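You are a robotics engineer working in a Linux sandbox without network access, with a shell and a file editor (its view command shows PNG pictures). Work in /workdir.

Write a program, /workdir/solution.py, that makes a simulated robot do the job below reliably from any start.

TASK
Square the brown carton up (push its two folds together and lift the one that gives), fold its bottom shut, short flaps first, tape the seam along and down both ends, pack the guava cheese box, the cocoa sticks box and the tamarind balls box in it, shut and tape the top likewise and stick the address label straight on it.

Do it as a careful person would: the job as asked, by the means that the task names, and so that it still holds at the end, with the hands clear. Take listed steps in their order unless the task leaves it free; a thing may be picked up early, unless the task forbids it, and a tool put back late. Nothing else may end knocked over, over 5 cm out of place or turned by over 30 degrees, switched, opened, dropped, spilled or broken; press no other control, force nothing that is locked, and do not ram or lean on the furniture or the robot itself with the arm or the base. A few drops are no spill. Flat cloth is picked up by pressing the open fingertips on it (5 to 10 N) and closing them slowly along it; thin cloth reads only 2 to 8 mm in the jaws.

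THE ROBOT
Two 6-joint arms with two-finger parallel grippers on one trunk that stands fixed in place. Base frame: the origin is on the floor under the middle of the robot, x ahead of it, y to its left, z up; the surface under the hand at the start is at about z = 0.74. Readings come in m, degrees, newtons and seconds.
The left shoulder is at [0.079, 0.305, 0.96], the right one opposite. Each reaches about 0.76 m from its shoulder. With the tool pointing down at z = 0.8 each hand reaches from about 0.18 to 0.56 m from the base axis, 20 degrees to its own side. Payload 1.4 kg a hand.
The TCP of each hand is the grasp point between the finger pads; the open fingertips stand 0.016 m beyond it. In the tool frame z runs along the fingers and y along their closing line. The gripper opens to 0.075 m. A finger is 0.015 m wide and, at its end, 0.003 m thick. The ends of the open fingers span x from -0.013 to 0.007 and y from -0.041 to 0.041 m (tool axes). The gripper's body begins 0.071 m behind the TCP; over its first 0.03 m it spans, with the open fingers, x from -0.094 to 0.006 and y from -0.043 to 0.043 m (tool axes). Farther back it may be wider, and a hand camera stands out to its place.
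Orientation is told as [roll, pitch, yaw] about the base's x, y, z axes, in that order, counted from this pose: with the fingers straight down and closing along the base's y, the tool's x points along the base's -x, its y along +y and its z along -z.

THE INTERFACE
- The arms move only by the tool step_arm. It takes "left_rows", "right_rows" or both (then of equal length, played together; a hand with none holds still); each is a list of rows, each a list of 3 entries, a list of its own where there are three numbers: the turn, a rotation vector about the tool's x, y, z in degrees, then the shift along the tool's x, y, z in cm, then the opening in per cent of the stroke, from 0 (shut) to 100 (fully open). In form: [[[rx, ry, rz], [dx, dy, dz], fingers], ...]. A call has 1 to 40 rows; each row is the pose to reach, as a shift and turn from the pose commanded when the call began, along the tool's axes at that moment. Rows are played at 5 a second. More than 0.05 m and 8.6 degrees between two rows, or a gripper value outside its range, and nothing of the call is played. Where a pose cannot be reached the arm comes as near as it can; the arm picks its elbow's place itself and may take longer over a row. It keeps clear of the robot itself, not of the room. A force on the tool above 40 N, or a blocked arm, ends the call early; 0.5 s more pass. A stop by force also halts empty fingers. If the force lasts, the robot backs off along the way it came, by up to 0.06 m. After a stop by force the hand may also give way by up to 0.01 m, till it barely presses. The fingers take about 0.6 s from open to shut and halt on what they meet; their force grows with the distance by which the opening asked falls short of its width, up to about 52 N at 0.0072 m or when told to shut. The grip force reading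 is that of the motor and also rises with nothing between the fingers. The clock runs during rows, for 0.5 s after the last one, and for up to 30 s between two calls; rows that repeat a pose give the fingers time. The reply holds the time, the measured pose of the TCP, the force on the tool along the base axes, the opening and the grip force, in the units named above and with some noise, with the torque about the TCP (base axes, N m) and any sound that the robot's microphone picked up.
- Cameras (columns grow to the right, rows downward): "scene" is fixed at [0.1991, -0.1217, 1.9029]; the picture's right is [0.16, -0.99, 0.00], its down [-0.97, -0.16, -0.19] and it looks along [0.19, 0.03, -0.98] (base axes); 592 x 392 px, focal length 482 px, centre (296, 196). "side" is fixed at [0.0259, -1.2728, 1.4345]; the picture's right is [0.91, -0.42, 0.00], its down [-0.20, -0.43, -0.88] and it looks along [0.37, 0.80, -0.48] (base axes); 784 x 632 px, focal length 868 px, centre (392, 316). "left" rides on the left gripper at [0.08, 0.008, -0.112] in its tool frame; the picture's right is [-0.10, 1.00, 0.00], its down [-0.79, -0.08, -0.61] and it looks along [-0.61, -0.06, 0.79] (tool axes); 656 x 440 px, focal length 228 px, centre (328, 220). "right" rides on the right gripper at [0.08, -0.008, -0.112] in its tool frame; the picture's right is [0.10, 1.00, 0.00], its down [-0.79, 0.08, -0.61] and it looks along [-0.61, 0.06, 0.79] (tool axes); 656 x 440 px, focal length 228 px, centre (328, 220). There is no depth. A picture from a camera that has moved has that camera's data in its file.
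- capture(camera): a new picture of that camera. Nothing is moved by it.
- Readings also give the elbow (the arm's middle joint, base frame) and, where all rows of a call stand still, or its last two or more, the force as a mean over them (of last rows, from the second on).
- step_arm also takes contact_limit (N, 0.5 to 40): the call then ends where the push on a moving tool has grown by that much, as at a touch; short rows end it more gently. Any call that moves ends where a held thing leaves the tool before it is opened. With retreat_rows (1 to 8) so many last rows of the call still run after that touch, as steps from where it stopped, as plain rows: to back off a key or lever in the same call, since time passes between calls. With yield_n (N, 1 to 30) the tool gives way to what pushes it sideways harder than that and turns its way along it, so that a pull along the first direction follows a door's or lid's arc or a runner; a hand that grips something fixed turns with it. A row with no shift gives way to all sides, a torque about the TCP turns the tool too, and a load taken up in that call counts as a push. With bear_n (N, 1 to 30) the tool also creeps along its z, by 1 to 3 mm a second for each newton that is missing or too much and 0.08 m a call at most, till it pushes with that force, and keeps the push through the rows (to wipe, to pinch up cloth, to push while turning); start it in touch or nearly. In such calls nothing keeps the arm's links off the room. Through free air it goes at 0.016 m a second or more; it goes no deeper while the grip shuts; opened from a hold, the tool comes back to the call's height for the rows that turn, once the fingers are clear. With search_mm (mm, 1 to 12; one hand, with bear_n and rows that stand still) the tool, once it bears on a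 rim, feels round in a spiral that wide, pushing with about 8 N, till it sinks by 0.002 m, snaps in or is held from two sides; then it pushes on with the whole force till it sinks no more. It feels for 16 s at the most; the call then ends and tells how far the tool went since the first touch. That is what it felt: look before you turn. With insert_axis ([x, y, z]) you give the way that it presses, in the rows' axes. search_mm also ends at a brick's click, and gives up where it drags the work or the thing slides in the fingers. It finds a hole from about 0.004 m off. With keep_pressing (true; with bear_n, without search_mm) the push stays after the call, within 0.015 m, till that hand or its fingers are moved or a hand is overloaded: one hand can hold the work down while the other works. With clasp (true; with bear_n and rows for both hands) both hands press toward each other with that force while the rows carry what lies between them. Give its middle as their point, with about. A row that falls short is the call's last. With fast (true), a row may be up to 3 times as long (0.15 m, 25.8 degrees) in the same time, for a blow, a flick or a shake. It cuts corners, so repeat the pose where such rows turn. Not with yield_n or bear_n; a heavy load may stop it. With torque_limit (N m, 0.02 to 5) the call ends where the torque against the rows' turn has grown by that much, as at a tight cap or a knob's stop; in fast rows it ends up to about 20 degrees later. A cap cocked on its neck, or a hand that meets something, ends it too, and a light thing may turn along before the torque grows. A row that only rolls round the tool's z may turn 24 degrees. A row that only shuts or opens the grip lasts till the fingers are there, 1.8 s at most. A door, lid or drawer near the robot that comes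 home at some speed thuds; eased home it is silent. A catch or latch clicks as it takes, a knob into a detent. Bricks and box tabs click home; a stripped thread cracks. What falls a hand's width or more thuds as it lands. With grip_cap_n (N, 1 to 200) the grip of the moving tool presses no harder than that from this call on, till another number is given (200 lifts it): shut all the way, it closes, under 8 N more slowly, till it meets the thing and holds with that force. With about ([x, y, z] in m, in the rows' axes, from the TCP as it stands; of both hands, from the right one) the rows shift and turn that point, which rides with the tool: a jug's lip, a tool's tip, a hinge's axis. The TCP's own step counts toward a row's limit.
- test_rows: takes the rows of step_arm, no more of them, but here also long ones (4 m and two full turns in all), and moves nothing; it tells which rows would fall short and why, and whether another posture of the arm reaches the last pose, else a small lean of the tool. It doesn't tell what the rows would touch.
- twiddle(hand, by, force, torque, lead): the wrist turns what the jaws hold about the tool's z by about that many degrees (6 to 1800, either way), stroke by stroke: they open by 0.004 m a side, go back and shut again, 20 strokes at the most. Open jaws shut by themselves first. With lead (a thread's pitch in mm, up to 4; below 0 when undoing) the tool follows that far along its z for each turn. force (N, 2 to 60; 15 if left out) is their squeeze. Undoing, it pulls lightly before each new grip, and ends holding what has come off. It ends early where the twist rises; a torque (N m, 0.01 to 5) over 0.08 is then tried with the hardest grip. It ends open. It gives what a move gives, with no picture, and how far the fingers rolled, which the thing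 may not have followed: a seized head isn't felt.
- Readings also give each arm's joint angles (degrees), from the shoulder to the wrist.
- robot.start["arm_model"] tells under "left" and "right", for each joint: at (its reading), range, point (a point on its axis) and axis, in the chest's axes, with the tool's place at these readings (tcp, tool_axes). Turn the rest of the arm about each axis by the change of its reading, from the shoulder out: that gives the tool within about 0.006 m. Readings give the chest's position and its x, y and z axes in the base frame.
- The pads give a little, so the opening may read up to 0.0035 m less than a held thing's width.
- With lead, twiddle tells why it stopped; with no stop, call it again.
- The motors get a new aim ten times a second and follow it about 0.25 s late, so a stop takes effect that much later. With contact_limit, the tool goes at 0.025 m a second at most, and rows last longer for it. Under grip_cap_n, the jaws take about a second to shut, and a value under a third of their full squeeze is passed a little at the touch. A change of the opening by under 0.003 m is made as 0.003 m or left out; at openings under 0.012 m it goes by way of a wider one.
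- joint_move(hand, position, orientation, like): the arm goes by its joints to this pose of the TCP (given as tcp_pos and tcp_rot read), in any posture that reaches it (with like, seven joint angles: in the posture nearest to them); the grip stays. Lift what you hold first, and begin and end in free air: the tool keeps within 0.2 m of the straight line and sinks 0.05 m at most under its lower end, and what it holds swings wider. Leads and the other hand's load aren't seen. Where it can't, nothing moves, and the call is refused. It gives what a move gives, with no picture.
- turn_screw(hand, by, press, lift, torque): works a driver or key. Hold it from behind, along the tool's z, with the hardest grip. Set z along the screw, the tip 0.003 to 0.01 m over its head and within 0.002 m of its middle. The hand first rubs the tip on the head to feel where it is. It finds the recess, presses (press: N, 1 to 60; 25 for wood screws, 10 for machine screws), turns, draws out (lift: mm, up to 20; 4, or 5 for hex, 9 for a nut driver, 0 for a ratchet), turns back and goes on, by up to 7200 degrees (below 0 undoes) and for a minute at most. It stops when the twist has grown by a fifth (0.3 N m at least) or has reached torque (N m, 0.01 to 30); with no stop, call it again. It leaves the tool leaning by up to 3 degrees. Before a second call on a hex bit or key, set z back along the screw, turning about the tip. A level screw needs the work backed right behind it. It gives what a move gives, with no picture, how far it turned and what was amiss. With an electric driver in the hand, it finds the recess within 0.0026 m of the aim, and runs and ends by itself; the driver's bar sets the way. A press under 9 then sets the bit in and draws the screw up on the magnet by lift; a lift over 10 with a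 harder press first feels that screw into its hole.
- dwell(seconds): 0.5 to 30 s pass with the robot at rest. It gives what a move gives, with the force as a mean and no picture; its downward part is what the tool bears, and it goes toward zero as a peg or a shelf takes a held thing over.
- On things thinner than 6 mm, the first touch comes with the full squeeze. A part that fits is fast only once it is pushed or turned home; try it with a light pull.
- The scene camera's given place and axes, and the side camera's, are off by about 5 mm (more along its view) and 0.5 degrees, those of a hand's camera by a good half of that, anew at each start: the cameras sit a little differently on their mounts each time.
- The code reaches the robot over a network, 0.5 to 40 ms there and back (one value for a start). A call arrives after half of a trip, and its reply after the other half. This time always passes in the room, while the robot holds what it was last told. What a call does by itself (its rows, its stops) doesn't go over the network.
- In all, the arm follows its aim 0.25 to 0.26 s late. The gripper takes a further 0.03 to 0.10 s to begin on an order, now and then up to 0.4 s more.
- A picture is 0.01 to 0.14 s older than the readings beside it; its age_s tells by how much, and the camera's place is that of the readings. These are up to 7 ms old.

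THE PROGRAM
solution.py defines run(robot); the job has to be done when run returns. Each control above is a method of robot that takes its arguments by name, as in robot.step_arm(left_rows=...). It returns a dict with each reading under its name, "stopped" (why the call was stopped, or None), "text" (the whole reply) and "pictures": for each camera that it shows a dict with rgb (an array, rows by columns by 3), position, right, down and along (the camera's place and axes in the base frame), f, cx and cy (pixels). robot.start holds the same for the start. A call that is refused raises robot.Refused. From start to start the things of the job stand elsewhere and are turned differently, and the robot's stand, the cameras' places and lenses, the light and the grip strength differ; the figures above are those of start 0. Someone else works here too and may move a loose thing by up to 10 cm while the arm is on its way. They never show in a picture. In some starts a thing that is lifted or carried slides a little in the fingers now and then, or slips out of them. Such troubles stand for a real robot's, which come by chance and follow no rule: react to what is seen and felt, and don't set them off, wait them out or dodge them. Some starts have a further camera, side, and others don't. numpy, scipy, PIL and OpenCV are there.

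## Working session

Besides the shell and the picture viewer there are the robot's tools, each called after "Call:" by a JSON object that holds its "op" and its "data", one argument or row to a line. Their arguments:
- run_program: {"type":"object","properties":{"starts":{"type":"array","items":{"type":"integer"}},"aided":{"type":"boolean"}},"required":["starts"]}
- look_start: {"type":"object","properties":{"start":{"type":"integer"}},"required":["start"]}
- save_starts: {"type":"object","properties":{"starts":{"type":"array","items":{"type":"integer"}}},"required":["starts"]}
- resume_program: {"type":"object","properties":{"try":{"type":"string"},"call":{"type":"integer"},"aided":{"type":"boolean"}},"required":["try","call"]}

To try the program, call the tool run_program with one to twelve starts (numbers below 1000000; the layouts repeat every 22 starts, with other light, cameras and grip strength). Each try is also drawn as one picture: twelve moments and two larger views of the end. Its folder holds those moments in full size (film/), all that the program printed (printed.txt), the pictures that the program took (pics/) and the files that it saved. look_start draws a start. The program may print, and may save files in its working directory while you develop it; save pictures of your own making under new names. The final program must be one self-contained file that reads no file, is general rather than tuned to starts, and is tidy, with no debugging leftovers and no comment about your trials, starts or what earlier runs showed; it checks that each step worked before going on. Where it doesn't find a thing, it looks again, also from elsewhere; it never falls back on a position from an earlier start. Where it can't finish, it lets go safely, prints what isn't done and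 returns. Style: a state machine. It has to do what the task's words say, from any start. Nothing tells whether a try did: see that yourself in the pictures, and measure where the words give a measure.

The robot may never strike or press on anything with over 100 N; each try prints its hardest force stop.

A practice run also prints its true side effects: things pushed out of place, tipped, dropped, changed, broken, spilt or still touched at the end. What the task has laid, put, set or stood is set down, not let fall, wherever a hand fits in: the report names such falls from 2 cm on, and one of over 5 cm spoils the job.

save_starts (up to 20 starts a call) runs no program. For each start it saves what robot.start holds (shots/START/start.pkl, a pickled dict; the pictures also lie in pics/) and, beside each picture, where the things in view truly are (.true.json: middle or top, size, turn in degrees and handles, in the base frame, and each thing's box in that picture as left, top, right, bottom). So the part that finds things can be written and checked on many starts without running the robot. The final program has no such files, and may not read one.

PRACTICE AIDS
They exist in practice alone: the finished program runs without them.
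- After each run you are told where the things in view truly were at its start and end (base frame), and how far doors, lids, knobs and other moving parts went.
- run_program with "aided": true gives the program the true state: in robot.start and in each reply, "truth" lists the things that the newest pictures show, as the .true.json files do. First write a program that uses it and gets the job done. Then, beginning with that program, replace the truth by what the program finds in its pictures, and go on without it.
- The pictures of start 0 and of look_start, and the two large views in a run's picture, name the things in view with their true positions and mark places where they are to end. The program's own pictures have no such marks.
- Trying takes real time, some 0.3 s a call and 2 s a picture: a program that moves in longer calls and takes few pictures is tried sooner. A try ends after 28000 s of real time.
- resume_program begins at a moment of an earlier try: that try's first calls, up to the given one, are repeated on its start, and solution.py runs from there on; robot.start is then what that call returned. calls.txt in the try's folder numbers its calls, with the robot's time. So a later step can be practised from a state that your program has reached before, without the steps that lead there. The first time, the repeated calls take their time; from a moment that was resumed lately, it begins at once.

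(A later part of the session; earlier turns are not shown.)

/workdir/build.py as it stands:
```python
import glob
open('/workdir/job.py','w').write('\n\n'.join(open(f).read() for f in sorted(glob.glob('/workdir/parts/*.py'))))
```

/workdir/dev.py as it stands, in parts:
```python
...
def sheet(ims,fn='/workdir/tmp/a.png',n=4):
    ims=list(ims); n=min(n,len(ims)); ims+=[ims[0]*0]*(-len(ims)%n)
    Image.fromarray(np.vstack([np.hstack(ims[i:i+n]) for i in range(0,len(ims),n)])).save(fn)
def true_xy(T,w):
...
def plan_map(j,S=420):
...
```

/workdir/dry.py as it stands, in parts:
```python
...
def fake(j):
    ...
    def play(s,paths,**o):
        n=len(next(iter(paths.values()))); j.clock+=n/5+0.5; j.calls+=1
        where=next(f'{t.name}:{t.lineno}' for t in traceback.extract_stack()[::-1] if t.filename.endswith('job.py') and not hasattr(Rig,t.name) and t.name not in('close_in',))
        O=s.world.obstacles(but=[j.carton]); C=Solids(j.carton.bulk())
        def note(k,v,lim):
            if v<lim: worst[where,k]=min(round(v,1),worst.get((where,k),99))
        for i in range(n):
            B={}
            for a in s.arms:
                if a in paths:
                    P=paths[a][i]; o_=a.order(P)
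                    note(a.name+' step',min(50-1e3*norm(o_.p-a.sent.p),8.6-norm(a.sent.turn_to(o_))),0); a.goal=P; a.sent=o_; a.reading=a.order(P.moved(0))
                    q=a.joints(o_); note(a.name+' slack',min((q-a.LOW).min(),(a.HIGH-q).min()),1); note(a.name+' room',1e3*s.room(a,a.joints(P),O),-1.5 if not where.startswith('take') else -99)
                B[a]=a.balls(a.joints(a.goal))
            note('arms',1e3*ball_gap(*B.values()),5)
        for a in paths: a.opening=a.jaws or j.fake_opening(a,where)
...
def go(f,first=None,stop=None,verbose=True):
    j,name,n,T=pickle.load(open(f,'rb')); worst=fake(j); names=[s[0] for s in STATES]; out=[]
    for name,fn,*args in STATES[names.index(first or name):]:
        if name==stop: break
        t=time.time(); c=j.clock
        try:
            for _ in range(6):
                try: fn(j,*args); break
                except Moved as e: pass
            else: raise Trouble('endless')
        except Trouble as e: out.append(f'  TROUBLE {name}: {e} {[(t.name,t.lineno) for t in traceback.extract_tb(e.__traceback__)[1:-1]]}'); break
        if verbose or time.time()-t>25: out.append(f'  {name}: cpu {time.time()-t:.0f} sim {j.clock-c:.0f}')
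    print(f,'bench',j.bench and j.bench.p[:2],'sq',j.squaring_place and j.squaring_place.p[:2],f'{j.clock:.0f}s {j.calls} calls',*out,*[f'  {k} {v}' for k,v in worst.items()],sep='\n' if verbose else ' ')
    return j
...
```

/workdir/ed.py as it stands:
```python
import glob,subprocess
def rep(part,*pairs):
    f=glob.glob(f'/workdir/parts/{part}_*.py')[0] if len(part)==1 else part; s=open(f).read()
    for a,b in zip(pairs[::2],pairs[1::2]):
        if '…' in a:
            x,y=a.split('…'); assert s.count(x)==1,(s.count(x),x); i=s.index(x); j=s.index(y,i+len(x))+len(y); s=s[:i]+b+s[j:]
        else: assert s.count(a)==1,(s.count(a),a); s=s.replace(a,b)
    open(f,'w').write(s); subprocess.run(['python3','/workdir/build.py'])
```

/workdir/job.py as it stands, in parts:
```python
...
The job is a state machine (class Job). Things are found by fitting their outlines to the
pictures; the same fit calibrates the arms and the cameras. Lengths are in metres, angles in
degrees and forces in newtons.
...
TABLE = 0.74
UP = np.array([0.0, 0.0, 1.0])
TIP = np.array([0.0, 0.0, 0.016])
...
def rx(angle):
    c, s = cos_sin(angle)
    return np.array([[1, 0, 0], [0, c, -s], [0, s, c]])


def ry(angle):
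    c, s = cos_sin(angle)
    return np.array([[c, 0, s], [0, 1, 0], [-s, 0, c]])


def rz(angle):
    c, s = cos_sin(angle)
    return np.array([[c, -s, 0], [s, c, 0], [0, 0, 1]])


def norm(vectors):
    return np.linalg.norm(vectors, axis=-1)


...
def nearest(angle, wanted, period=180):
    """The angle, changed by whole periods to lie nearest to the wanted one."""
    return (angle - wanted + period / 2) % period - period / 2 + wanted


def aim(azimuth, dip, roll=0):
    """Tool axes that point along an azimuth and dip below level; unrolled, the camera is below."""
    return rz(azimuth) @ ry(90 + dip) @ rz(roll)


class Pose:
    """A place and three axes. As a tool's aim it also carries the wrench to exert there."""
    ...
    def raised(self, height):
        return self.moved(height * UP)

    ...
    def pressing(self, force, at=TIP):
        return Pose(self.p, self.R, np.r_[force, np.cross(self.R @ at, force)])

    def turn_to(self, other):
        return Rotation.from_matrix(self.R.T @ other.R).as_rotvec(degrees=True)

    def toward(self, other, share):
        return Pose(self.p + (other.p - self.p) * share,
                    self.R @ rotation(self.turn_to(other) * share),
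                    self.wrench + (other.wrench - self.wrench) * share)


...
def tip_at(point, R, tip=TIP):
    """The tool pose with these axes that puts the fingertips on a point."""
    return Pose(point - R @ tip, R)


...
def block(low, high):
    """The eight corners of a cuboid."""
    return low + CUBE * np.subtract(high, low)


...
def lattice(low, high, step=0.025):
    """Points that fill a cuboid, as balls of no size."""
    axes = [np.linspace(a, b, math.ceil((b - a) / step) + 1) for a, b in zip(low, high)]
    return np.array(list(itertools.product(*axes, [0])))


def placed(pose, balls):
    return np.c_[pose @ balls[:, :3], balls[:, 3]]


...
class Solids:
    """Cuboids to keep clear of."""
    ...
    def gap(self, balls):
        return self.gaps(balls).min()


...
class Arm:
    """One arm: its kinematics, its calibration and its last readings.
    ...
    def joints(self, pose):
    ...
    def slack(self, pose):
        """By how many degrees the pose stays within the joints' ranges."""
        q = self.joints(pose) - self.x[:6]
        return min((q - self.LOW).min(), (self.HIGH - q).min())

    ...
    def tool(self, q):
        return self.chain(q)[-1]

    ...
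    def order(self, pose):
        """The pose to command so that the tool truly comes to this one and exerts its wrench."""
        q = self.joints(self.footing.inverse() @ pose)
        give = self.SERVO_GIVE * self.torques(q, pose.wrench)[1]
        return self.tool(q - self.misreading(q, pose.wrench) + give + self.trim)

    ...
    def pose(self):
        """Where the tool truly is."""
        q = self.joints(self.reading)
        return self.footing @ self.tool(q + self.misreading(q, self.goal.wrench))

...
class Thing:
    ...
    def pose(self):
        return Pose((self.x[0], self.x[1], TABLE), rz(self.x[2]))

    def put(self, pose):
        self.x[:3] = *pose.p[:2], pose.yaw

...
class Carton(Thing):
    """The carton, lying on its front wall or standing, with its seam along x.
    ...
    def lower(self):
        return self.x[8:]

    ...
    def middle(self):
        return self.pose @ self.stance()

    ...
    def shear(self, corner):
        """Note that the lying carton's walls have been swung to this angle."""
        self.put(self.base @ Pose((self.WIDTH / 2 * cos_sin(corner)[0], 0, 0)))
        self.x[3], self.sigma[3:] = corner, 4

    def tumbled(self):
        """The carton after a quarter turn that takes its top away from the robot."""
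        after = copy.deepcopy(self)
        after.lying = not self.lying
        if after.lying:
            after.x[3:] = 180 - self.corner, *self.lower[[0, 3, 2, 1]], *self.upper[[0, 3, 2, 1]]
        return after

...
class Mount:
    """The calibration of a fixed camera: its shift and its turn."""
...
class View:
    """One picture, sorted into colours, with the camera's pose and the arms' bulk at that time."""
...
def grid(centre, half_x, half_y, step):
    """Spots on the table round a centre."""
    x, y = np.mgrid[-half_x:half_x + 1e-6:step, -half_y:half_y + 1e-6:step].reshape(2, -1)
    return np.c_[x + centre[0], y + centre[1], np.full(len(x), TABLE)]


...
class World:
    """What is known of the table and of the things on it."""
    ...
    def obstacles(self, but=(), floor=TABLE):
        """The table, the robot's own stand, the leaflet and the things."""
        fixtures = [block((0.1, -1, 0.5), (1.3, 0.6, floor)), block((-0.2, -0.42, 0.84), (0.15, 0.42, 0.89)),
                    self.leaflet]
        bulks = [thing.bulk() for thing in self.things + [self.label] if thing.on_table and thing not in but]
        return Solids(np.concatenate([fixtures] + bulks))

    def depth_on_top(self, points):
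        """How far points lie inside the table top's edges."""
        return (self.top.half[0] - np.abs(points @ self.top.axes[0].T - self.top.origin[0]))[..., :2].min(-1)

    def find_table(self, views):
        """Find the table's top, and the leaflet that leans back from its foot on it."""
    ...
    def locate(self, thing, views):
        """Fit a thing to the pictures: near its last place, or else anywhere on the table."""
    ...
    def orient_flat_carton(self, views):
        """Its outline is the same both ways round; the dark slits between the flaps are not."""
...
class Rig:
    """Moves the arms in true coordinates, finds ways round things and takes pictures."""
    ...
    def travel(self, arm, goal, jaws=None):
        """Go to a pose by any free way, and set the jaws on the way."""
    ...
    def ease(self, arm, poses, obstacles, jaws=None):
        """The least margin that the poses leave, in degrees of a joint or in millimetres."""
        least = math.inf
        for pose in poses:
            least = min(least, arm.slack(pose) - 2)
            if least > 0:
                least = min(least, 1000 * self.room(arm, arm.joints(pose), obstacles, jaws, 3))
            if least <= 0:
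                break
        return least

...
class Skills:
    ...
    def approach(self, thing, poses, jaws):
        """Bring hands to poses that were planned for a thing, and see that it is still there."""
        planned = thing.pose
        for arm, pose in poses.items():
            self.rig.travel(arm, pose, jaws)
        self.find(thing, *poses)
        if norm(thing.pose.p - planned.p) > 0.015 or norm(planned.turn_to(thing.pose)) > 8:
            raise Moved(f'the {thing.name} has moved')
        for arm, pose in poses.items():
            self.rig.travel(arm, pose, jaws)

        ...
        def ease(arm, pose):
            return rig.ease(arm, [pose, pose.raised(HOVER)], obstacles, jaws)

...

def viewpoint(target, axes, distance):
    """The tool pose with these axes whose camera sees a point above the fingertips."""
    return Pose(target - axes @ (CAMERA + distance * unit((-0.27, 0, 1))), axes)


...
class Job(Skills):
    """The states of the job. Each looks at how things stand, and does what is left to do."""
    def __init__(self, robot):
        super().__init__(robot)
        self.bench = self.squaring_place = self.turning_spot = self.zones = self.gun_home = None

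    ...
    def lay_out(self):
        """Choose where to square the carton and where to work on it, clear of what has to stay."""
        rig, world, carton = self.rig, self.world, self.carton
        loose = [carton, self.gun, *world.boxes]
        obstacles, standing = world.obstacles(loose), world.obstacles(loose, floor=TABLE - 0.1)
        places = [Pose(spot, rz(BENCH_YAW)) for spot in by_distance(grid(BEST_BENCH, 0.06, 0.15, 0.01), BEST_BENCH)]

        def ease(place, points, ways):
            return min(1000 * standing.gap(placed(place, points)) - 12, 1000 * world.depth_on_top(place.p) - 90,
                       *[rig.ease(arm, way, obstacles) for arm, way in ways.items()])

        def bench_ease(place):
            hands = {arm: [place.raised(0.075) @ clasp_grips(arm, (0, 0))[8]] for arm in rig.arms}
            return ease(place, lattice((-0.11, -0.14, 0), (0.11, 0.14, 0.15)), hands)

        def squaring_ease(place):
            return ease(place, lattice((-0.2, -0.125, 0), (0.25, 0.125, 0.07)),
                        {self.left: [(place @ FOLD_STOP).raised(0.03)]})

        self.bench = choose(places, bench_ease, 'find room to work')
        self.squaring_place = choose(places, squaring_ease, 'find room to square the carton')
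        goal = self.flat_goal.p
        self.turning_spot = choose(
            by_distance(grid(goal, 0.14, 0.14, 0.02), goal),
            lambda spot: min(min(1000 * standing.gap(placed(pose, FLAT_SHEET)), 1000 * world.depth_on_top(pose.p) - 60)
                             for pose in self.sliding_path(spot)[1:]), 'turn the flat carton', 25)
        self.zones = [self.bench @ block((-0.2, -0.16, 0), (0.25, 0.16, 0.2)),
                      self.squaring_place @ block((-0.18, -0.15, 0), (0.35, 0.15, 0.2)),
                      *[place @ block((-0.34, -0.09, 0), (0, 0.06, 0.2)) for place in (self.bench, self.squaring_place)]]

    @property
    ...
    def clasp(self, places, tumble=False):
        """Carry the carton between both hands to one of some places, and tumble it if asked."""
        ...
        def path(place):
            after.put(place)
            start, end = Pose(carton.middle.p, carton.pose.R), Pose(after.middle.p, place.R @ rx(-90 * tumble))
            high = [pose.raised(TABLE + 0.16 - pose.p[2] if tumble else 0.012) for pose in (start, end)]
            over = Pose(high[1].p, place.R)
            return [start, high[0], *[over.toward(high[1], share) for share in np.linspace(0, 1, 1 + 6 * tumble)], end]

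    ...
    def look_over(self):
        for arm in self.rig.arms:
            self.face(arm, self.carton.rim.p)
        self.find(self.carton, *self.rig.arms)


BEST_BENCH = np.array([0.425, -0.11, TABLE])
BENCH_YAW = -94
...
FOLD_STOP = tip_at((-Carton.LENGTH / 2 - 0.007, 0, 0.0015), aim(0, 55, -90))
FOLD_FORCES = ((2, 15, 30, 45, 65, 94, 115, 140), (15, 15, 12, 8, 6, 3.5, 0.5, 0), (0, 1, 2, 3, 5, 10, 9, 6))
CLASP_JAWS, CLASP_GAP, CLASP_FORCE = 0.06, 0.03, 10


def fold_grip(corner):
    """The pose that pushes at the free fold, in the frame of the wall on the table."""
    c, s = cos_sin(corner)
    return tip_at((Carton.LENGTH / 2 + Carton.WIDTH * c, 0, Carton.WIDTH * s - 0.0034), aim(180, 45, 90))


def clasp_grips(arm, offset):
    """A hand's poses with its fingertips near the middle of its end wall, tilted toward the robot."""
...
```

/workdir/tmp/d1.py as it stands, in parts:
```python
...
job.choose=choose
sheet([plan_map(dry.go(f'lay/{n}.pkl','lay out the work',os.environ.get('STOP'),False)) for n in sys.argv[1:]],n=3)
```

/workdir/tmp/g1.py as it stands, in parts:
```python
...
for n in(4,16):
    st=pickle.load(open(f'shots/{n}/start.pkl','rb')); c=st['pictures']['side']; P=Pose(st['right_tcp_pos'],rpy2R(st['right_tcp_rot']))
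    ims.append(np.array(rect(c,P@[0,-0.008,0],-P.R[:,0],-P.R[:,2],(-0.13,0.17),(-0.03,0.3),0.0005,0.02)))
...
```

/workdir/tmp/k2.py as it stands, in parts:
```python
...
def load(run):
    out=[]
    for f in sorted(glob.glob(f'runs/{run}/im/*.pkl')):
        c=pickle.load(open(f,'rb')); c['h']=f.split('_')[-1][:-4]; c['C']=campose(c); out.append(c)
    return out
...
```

```bash
cd /workdir && cat tmp/d1.py; ls shots/3 shots/3/pics; cat > mklay.py <<'E'
from dev import *
import json
class Rb: pass
for n in range(22):
    T={}; S=pickle.load(open(f'shots/{n}/start.pkl','rb'))
    for m in [m for m in range(n+66,-1,-22) if os.path.exists(f'shots/{m}')]:
        for f in glob.glob(f'shots/{m}/**/*.true.json',recursive=True):
            t=json.load(open(f)); t=t if isinstance(t,list) else t.get('things',t)
            for x in t: T[x['name']]=x
    r=Rb(); r.start=S; j=Job(r); w=j.world; j.rig.robot=None
    V=[View(p,{'left':j.left,'right':j.right}.get(c) or Mount(),j.rig.arms,{}) for c,p in S['pictures'].items() if c in('scene','side')]
    w.find_table(V)
    for th,x in true_xy(T,w).items(): th.x[:3]=x; th.on_table=True
    w.carton.x[2]=nearest(w.carton.x[2],-90,360)
    w.feeder.put(w.label.pose@Pose((0.043,0,0))); w.feeder.on_table=True; j.gun_home=w.gun.pose
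    for a in j.rig.arms: a.goal=a.tool(np.array([35.0*a.side,0,80,40,0,0])); a.sent=a.reading=a.order(a.goal)
    miss=[t.name for t in w.things+[w.label] if not t.on_table]
    if miss: print(n,miss)
    pickle.dump((j,'lay out the work',0,T),open(f'syn/{n:02d}.pkl','wb'))
ims=[]
for n in range(22):
    im=plan_map(pickle.load(open(f'syn/{n:02d}.pkl','rb'))[0],270); cv2.putText(im,str(n),(5,20),0,0.6,(0,0,0)); ims.append(im)
sheet(ims,n=5)
E
mkdir -p syn && python3 mklay.py
```

```text
import sys; sys.path.insert(0,'/workdir')
import dry; from dev import *
ch=job.choose
def choose(options,ease,what,enough=8):
    options=list(options)
    try: return ch(options,ease,what,enough)
    except Trouble:
        print([round(ease(o)) for o in options[:40]]); raise
job.choose=choose
sheet([plan_map(dry.go(f'lay/{n}.pkl','lay out the work',os.environ.get('STOP'),False)) for n in sys.argv[1:]],n=3)
shots/3:
pics
start.pkl

shots/3/pics:
000_left.json
000_left.png
000_left.true.json
000_right.json
000_right.png
000_right.true.json
000_scene.json
000_scene.png
000_scene.true.json
000_side.json
000_side.png
000_side.true.json
0 ['tape gun']
1 ['tape gun']
2 ['tape gun']
3 ['tape gun']
4 ['brown carton', 'tape gun']
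5 ['tape gun']
6 ['tape gun']
7 ['tape gun']
9 ['tape gun']
10 ['tape gun']
11 ['brown carton']
13 ['tape gun']
15 ['tape gun']
16 ['brown carton', 'tape gun']
17 ['tape gun']
18 ['tape gun']
19 ['tape gun']
20 ['brown carton', 'tape gun']
21 ['tape gun']
```

View /workdir/tmp/a.png

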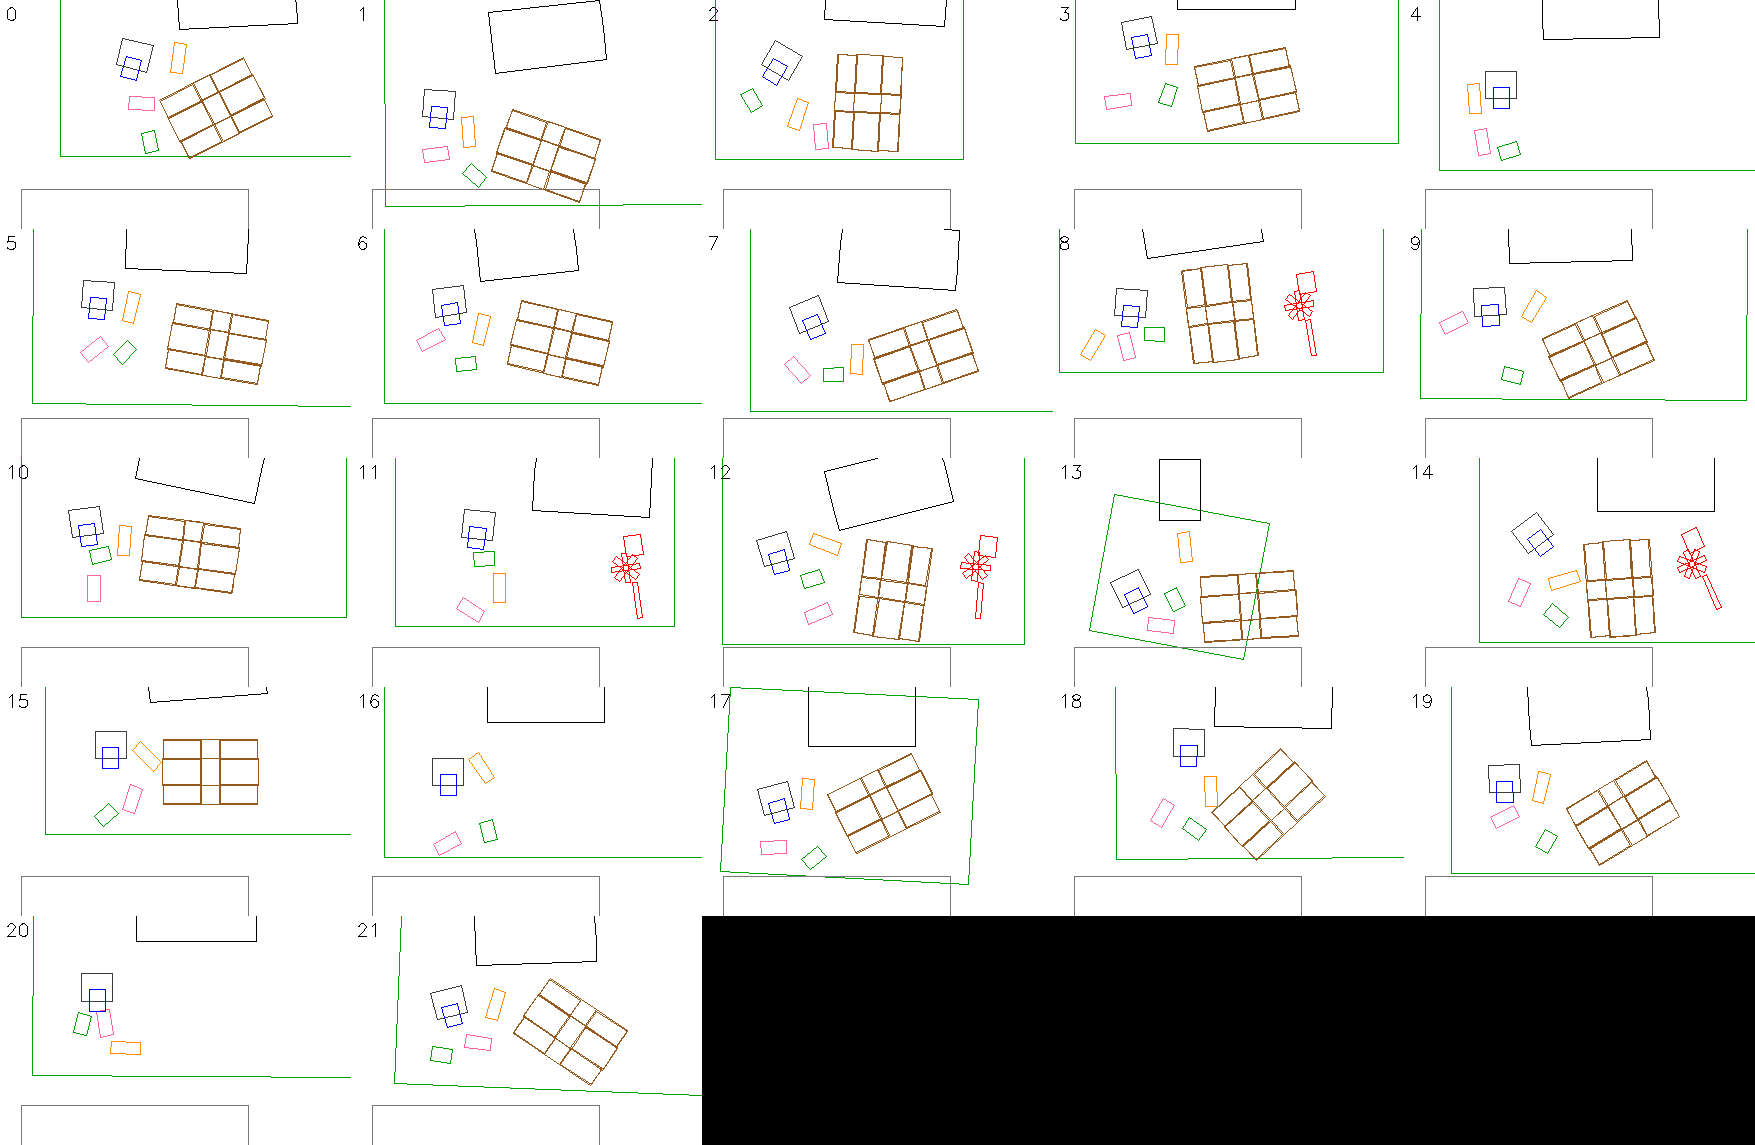

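```bash
cd /workdir && python3 - <<'E'
from ed import rep
rep('./mklay.py',"    for a in j.rig.arms: a.goal","""    if n==13: w.top=Solids([block((0.13,-0.85,0.735),(1,0.35,0.745))]); w.leaflet=Pose((0.62,0,0.74),ry(15))@block((0,-0.38,0),(.15,.05,.31))
    if n==17: w.top=Solids([block((0.15,-0.85,0.735),(1,0.4,0.745))])
    V+=[View(S['pictures'][a.name],a,j.rig.arms,{}) for a in j.rig.arms]
    if not w.carton.on_table and w.locate(w.carton,V): w.orient_flat_carton(V)
    if not w.gun.on_table and (not w.locate(w.gun,V) or w.gun.x[1]>-0.38 or abs(nearest(w.gun.x[2],0,360))>45): w.gun.x[:]=0.45,-0.55,0; w.gun.on_table=True; print(n,'fake gun')
    print(n,w.carton.x[:3].round(2),w.gun.x.round(2),w.label.x.round(2)); j.gun_home=w.gun.pose
    for a in j.rig.arms: a.goal""")
E
python3 mklay.py | paste - - ; for n in 0 6 12 14; do cp lay/$n.pkl syn/$(printf %02d $n).pkl; done
cat > tmp/f5.py <<'E'
import sys; sys.path.insert(0,'/workdir')
from dev import *
w=World(); w.leaflet=Pose((0.78,0,0.74),ry(15))@block((0,-.4,0),(.1,.03,.31)); O=w.obstacles(); A=Arm('left'),Arm('right')
class r: room=Rig.room
for X,Y,yaw in((0.41,-0.11,-94),(0.41,-0.2,-94)):
  for a in A:
   for turn in (1,0):
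    print(X,Y,a.name,turn,end=': ')
    for dip in (21,10,0,-10,-20,-30,-36):
        E=[]
        for tilt in range(-180,180,6):
            g=Pose(R=rx(tilt))@tip_at(np.array([-a.side*0.1086,0,0]),aim(90-90*a.side,dip))
            P=[Pose((X,Y,TABLE+h),rz(yaw)@rx(t*turn))@g for h,t in((.08,0),(.155,0),(.155,-45),(.155,-90),(.08,-90))]
            E.append((round(Rig.ease(r(),a,P,O,0.06)),tilt))
        ok=[t for e,t in E if e>2]; print(f'{dip}:{max(E)[0]}@{max(E)[1]}({len(ok)})',end=' ')
    print()
E
python3 tmp/f5.py
```

```text
0 [  0.45  -0.3  -63.  ] [ 0.49 -0.58 30.79] [  0.6    0.01 -14.  ]	1 [   0.27   -0.22 -109.  ] [ 0.37 -0.51 28.72] [ 0.42  0.18 -4.  ]
2 fake gun	2 [ 0.47 -0.11 -3.  ] [ 0.45 -0.55  0.  ] [  0.59   0.23 -30.  ]
3 [  0.52  -0.22 -78.  ] [ 0.51 -0.5   2.48] [ 0.68  0.17 11.  ]	4 [   0.47   -0.18 -157.43] [ 0.45 -0.55 11.67] [0.49 0.14 0.  ]
5 [   0.42   -0.3  -100.  ] [ 0.56 -0.55 -0.6 ] [ 0.56  0.14 -4.  ]	6 [   0.43   -0.27 -103.  ] [  0.48  -0.6  -14.85] [0.54 0.13 8.  ]
7 [  0.38  -0.32 -71.  ] [ 0.47 -0.6  23.73] [ 0.49  0.09 22.  ]	8 [ 0.54 -0.12  7.  ] [ 0.53 -0.42  9.  ] [ 0.53  0.21 -4.  ]
9 [  0.4   -0.22 -66.  ] [ 0.52 -0.44 14.97] [0.54 0.18 3.  ]	10 [  0.49  -0.2  -98.  ] [ 0.51 -0.45 22.08] [0.57 0.18 8.  ]
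11 [  0.43  -0.28 -74.01] [ 0.41 -0.53  8.  ] [ 0.56  0.03 -6.  ]	12 [   0.36   -0.21 -188.  ] [ 0.41 -0.52 -5.  ] [ 0.47  0.22 16.  ]
13 [  0.3   -0.23 -86.  ] [ 0.39 -0.54 21.36] [ 0.33  0.2  25.  ]	14 [ 0.37 -0.3   4.  ] [ 0.42 -0.59 24.  ] [ 0.54 -0.   37.  ]
15 [  0.54  -0.28 -90.  ] [ 0.56 -0.59 11.52] [0.59 0.09 0.  ]	16 [   0.43   -0.19 -171.78] [ 0.47 -0.56 14.24] [0.49 0.14 0.  ]
17 [  0.42  -0.17 -64.  ] [ 0.31 -0.5   2.71] [ 0.4   0.22 15.  ]	18 [  0.42  -0.3  -47.  ] [ 0.51 -0.6   8.83] [ 0.6 -0.  -1. ]
19 [  0.38  -0.31 -59.  ] [ 0.47 -0.62 -4.15] [0.47 0.13 1.  ]	20 [   0.48   -0.19 -181.25] [ 0.5  -0.55 11.55] [0.54 0.14 0.  ]
21 [   0.42   -0.31 -124.  ] [ 0.44 -0.58 24.78] [ 0.49  0.13 14.  ]	
0.41 -0.11 left 1: 21:11@54(5) 10:6@48(5) 0:-1@6(0) -10:0@96(0) -20:0@108(0) -30:0@120(0) -36:2@-120(0) 
0.41 -0.11 left 0: 21:33@36(20) 10:12@42(11) 0:4@-54(9) -10:5@-108(1) -20:6@-114(3) -30:12@-120(8) -36:14@-120(11) 
0.41 -0.11 right 1: 21:0@18(0) 10:-8@90(0) 0:-15@126(0) -10:-1@144(0) -20:3@-102(2) -30:11@-108(2) -36:7@-108(2) 
0.41 -0.11 right 0: 21:6@-12(4) 10:-8@90(0) 0:-15@126(0) -10:-1@144(0) -20:14@-180(11) -30:28@-180(17) -36:32@-174(17) 
0.41 -0.2 left 1: 21:16@54(9) 10:12@48(6) 0:-1@48(0) -10:0@90(0) -20:0@90(0) -30:0@-138(0) -36:-2@-144(0) 
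0.41 -0.2 left 0: 21:33@36(24) 10:14@-48(19) 0:11@-60(9) -10:8@-102(6) -20:8@-108(4) -30:12@-114(5) -36:12@-114(5) 
0.41 -0.2 right 1: 21:-9@90(0) 10:-11@66(0) 0:-24@120(0) -10:-12@-150(0) -20:0@-150(0) -30:-1@-96(0) -36:3@-96(1) 
0.41 -0.2 right 0: 21:-9@90(0) 10:-11@66(0) 0:-24@120(0) -10:-12@-150(0) -20:3@-120(1) -30:18@-162(13) -36:28@-156(16) 
```

```bash
cd /workdir && python3 - <<'E'
from ed import rep
rep('h','''    def clasp(self, places…        self.tumble()
''','''    def carry(self, clasp):
        """Carry the carton between both hands, as planned."""
        rig, carton = self.rig, self.carton
        self.approach(carton, {arm: clasp.way(arm)[0] for arm in rig.arms}, clasp.jaws)
        ways = {arm: clasp.way(arm) for arm in rig.arms}
        self.close_in({arm: way[1:] for arm, way in ways.items()}, 0.06)
        carton.x, carton.lying = clasp.after.x.copy(), clasp.after.lying
        self.look_over()

    def centre(self, place):
        """Set the carton on a place, unless it stands there."""
        carton = self.carton
        if norm(carton.pose.p - place.p) > 0.012 or norm(carton.pose.turn_to(place)) > 3:
            clasps = [Clasp(self.rig, carton, carton.at(place), self.world.obstacles(but=[carton]))]
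            self.carry(choose(clasps, lambda clasp: clasp.ease, 'shift the carton'))

    def tumble(self):
        """Give the carton a quarter turn, its top away from the robot."""
        carton, obstacles = self.carton, self.world.obstacles(but=[self.carton])

        def clasps():
            return [Clasp(self.rig, carton, carton.tumbled().at(place), obstacles)
                    for place in (self.bench, self.tumbling_place)]

        if max(clasp.ease for clasp in clasps()) < 5:
            self.centre(self.tumbling_place)
        self.carry(choose(clasps(), lambda clasp: clasp.ease, 'turn the carton over', 5))

    def stand_up(self):
        self.tumble()
        self.centre(self.bench)
''','''def clasp_grips(arm, offset):…for axes in options]


''','',"CLASP_JAWS, CLASP_GAP, CLASP_FORCE = 0.06, 0.03, 10\n","",
'''        places = [Pose(spot, rz(BENCH_YAW)) for…'find room to square the carton')
''','''        box = lattice((-0.11, -0.135, 0), (0.11, 0.135, 0.15))

        def places(turns):
            options = itertools.product(grid(BEST_BENCH - (0.03, 0.04, 0), 0.09, 0.12, 0.01), turns)
            options = sorted(options, key=lambda option: norm(np.r_[option[0] - BEST_BENCH, option[1] / 200]))
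            return (Pose(spot, rz(BENCH_YAW + turn)) for spot, turn in options)

        def room(place, points):
            return min(1000 * standing.gap(placed(place, points)) - 12, 1000 * world.depth_on_top(place.p) - 90)

        def squaring_ease(place):
            return least(lambda: room(place, lattice((-0.2, -0.125, 0), (0.25, 0.125, 0.07))),
                         lambda: rig.ease(self.left, [place @ FOLD_STOP], standing, 0),
                         lambda: rig.ease(self.right, [place @ fold_grip(a) for a in (2, 70, 140)], standing, 0))

        def tumbling_ease(place):
            lying = Carton.squared().at(place)
            upright = lying.tumbled()
            upright.lower[:] = 90
            return least(lambda: room(place, box), lambda: Clasp(rig, lying, upright, obstacles).ease)

        self.bench = choose(places([0]), lambda place: room(place, box), 'find room to work')
        self.squaring_place = choose(places([0, -8, 8, -16]), squaring_ease, 'find room to square the carton')
        self.tumbling_place = choose(itertools.islice(places([0, -8, 8]), 0, None, 7), tumbling_ease,
                                     'find room to turn the carton over')
''',
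'''                      *[place @ block((-0.34, -0.09, 0), (0, 0.06, 0.2)) for place in (self.bench, self.squaring_place)]]
''','''                      self.tumbling_place @ block((-0.2, -0.15, 0), (0.25, 0.15, 0.2)),
                      self.tumbling_place @ block((-0.34, -0.06, 0), (0, 0.06, 0.2))]
''',"self.bench = self.squaring_place = self.turning_spot","self.bench = self.squaring_place = self.tumbling_place = None\n        self.turning_spot")
rep('c','''    def tumbled(self):''','''    @classmethod
    def squared(cls):
        carton = cls()
        carton.shear(90)
        return carton

    def at(self, place):
        """The carton as it is, but on another place."""
        moved = copy.deepcopy(self)
        moved.put(place)
        return moved

    def tumbled(self):''')
rep('f','''def choose(options''','''def least(*margins):
    """The least of some margins, given as functions; none is worked out once one has failed."""
    smallest = math.inf
    for margin in margins:
        if smallest > 0:
            smallest = min(smallest, margin())
    return smallest


def choose(options''','''        least = math.inf
        for pose in poses:…        return least

    def route''','''        margin = math.inf
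        for pose in poses:
            margin = min(margin, arm.slack(pose) - 2)
            if margin > 0:
                margin = min(margin, 1000 * self.room(arm, arm.joints(pose), obstacles, jaws, 3))
            if margin <= 0:
                break
        return margin

    def route''')
rep('g','''        planned = thing.pose
        for arm, pose in poses.items():
            self.rig.travel(arm, pose, jaws)
''','''        planned = thing.pose
        jaws = jaws if isinstance(jaws, dict) else dict.fromkeys(poses, jaws)
        for arm, pose in poses.items():
            self.rig.travel(arm, pose, jaws[arm])
''','''            self.rig.travel(arm, pose, jaws)

    def close_in''','''            self.rig.travel(arm, pose, jaws[arm])

    def close_in''','''def viewpoint(''','''class Clasp:
    """A plan to carry the carton between both hands' fingertips, on the middles of its end walls.

    In a quarter turn, one hand turns the carton with open jaws; the other, shut, is the pivot.
    """

    JAWS, GAP, FORCE = 0.055, 0.025, 10
    DIPS = (-30, 21, -35, 12)

    def __init__(self, rig, before, after, obstacles):
        self.before, self.after = before, after
        self.turn = 90 * (before.lying != after.lying)
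        self.ease, self.grips, self.jaws = -math.inf, None, None
        for pivot in rig.arms[::-1] if self.turn else [None]:
            jaws = {arm: 0 if arm is pivot else self.JAWS for arm in rig.arms}
            grips, margin = {}, math.inf
            for arm in rig.arms:
                if margin > max(self.ease, 0):
                    stations, options = self.stations(arm, jaws[arm]), self.options(arm)
                    stations = [stations[k] for k in (0, -1, 2, -2, *range(4, len(stations) - 3, 2))]
                    eases = [rig.ease(arm, (station @ grip for station, _ in stations), obstacles, jaws[arm])
                             for grip in options]
                    grips[arm], margin = options[np.argmax(eases)], min(margin, max(eases))
            if margin > self.ease:
                self.ease, self.grips, self.jaws = margin, grips, jaws

    def options(self, arm):
        return [Pose(R=rx(tilt)) @ tip_at((0, 0, 0), aim(90 - 90 * arm.side, dip), TIP - (math.copysign(0.005, dip), 0, 0))
                for dip in self.DIPS for tilt in range(-180, 180, 6)]

    def stations(self, arm, jaws):
        """The frames at the fingertips from closing in to letting go, and the force at each."""
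        before, after = self.before, self.after
        start, end = Pose(before.middle.p, before.pose.R), Pose(after.middle.p, after.pose.R @ rx(-self.turn))
        offset = sum(pose.R.T @ UP * max(TABLE + 0.076 - pose.p[2], 0) for pose in ([start, end] if self.turn else [end]))
        high = [pose.raised(TABLE + 0.16 - pose.p[2] if self.turn else 0.012) for pose in (start, end)]
        over = Pose(high[1].p, after.pose.R)
        carried = [start, high[0], *[over.toward(high[1], share) for share in np.linspace(0, 1, 1 + self.turn // 15)], end]
        stages = ([(start, gap, 0) for gap in (self.GAP, 0.012, 0)] + [(pose, 0, self.FORCE) for pose in carried]
                  + [(end, gap, 0) for gap in (0, self.GAP)])
        return [(Pose(pose @ (offset - (arm.side * (Carton.LENGTH / 2 + Carton.CARD + gap), 0, 0)),
                      pose.R if jaws else rz(pose.yaw)), arm.side * force * pose.R[:, 0]) for pose, gap, force in stages]

    def way(self, arm):
        return [(station @ self.grips[arm]).pressing(force) for station, force in self.stations(arm, self.jaws[arm])]


def viewpoint(''')
rep('./dry.py',"note(a.name+' room',1e3*s.room(a,a.joints(P),O),-1.5 if not where.startswith('take') else -99)","note(a.name+' room',1e3*s.room(a,a.joints(P),O),-1.5 if not where.startswith('take') else -99)",
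"O=s.world.obstacles(but=[j.carton])","O=s.world.obstacles([j.carton],TABLE-0.005)",
"print(f,'bench',j.bench and j.bench.p[:2],'sq',j.squaring_place and j.squaring_place.p[:2],f'{j.clock:.0f}s {j.calls} calls'","print(f[-6:-4],*[f'{p.p[0]:.2f},{p.p[1]:.2f},{p.yaw:.0f}' for p in(j.bench,j.squaring_place,getattr(j,'tumbling_place',None)) if p],f'{j.clock:.0f}s'")
E
cat > D <<'E'
#!/bin/bash
# D [stop] : dry run of all layouts (env LAY)
for n in ${LAY:-$(seq -w 0 21)}; do echo $n; done | OMP_NUM_THREADS=1 OPENBLAS_NUM_THREADS=1 xargs -P2 -I{} python3 -c "import dry; dry.go('syn/{}.pkl','lay out the work','$1' or None,False)" 2>&1 | sort | tr -d "'" | cut -c1-${W:-260}
E
chmod +x D; time ./D
```

```text
00 0.42,-0.13,-94 0.40,-0.11,-94 0.41,-0.13,-94 158s
01 0.42,-0.11,-94 0.43,-0.11,-94 0.40,-0.17,-86 139s   TROUBLE stand it on its top: there is no way to shift the carton [(stand_up, 1544), (tumble, 1540), (centre, 1529)]   (touch_down:1127, right room) -6.1   (push_folds:1486, right room) -6.1   (push_folds:1
02 0.43,-0.11,-94 0.43,-0.11,-94 0.43,-0.11,-94 36s   TROUBLE make room: there is no way to move the tape gun [(make_room, 1384), (slide_gun, 1197)]
03 0.43,-0.11,-94 0.43,-0.11,-94 0.43,-0.11,-94 168s
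04 0.43,-0.11,-94 0.43,-0.14,-94 0.41,-0.12,-94 0s   TROUBLE make room: there is no way to move the tamarind balls box [(make_room, 1375), (carry_box, 1166)]
05 0.43,-0.11,-94 0.42,-0.13,-94 0.43,-0.11,-94 175s
06 0.43,-0.11,-94 0.43,-0.14,-94 0.43,-0.11,-94 160s   TROUBLE stand it on its top: the left arm finds no free way [(stand_up, 1544), (tumble, 1541), (carry, 1518), (approach, 1112), (travel, 949)]   (face:1086, arms) 4.5
07 0.43,-0.11,-94 0.41,-0.18,-94 0.41,-0.12,-94 188s   (approach:1112, right slack) -0.8   (touch_down:1127, right slack) -0.8   (push_folds:1495, left room) -10.5   (face:1086, arms) 3.9   (approach:1112, arms) 3.9   (carry:1520, left room) -1.6
08 0.43,-0.11,-94 0.43,-0.11,-94 0.43,-0.11,-94 225s   (touch_down:1127, right room) -7.2   (push_folds:1486, right room) -7.2
09 0.43,-0.11,-94 0.43,-0.11,-94 0.43,-0.11,-94 166s
10 0.43,-0.11,-94 0.43,-0.11,-94 0.43,-0.11,-94 132s   TROUBLE stand it on its top: the left arm finds no free way [(stand_up, 1544), (tumble, 1541), (carry, 1518), (approach, 1112), (travel, 949)]
11 0.43,-0.15,-94 0.38,-0.11,-86 0.43,-0.13,-102 35s   TROUBLE make room: there is no way to move the tamarind balls box [(make_room, 1375), (carry_box, 1166)]
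12 0.43,-0.11,-94 0.43,-0.11,-94 0.41,-0.13,-94 241s
13 0.43,-0.11,-94 0.43,-0.11,-94 0.44,-0.12,-94 145s   (approach:1112, arms) -1.7   (touch_down:1127, right room) -7.6   (push_folds:1486, right room) -7.6   (face:1086, arms) 4.7
14 0.40,-0.17,-94 0.36,-0.10,-86 0.40,-0.18,-94 223s
15 0.43,-0.11,-94 0.42,-0.11,-86 0.43,-0.11,-94 35s   TROUBLE make room: there is no way to move the cocoa sticks box [(make_room, 1375), (carry_box, 1166)]
16 0.43,-0.11,-94 0.43,-0.14,-94 0.41,-0.12,-94 164s   TROUBLE stand it on its top: there is no way to shift the carton [(stand_up, 1544), (tumble, 1540), (centre, 1529)]   (touch_down:1127, right room) -2.4   (push_folds:1486, right room) -2.4   (push_folds:1
17 0.43,-0.11,-94 0.43,-0.11,-94 0.43,-0.13,-102 112s   TROUBLE stand it on its top: there is no way to shift the carton [(stand_up, 1544), (tumble, 1540), (centre, 1529)]   (push_folds:1495, left room) -1.6   (face:1086, left room) -1.6
18 0.39,-0.11,-94 0.40,-0.11,-94 0.41,-0.12,-86 37s   TROUBLE make room: there is no way to move the cocoa sticks box [(make_room, 1375), (carry_box, 1166)]
19 0.43,-0.11,-94 0.43,-0.15,-94 0.38,-0.12,-94 154s   TROUBLE stand it on its top: there is no way to shift the carton [(stand_up, 1544), (tumble, 1540), (centre, 1529)]   (push_folds:1495, left room) -12.4   (face:1086, left room) -5.9   (face:1086, arms) 3.
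20 0.43,-0.11,-94 0.42,-0.13,-94 0.43,-0.11,-94 196s   TROUBLE stand it on its top: the left arm finds no free way [(stand_up, 1544), (tumble, 1541), (carry, 1518), (approach, 1112), (travel, 949)]
21 0.43,-0.11,-94 0.43,-0.15,-94 0.44,-0.10,-86 21s   TROUBLE make room: there is no way to move the cocoa sticks box [(make_room, 1375), (carry_box, 1166)]
real	0m53.142s
user	1m43.523s
sys	0m0.896s
```

```bash
cd /workdir && cat > tmp/d1.py <<'E'
import sys; sys.path.insert(0,'/workdir')
import dry,io,contextlib; from dev import *
def one(n):
    with contextlib.redirect_stdout(io.StringIO()): j=dry.go(f'syn/{n}.pkl','lay out the work',os.environ.get('STOP'),False)
    im=plan_map(j,330); cv2.putText(im,n,(5,20),0,0.6,(0,0,0)); return im
sheet([one(n) for n in sys.argv[1:]],n=4)
E
python3 tmp/d1.py 04 11 15 18 21 01 16 17 19 06 10 20; echo '{}' > cfg.json
```

```text
(no output)
```

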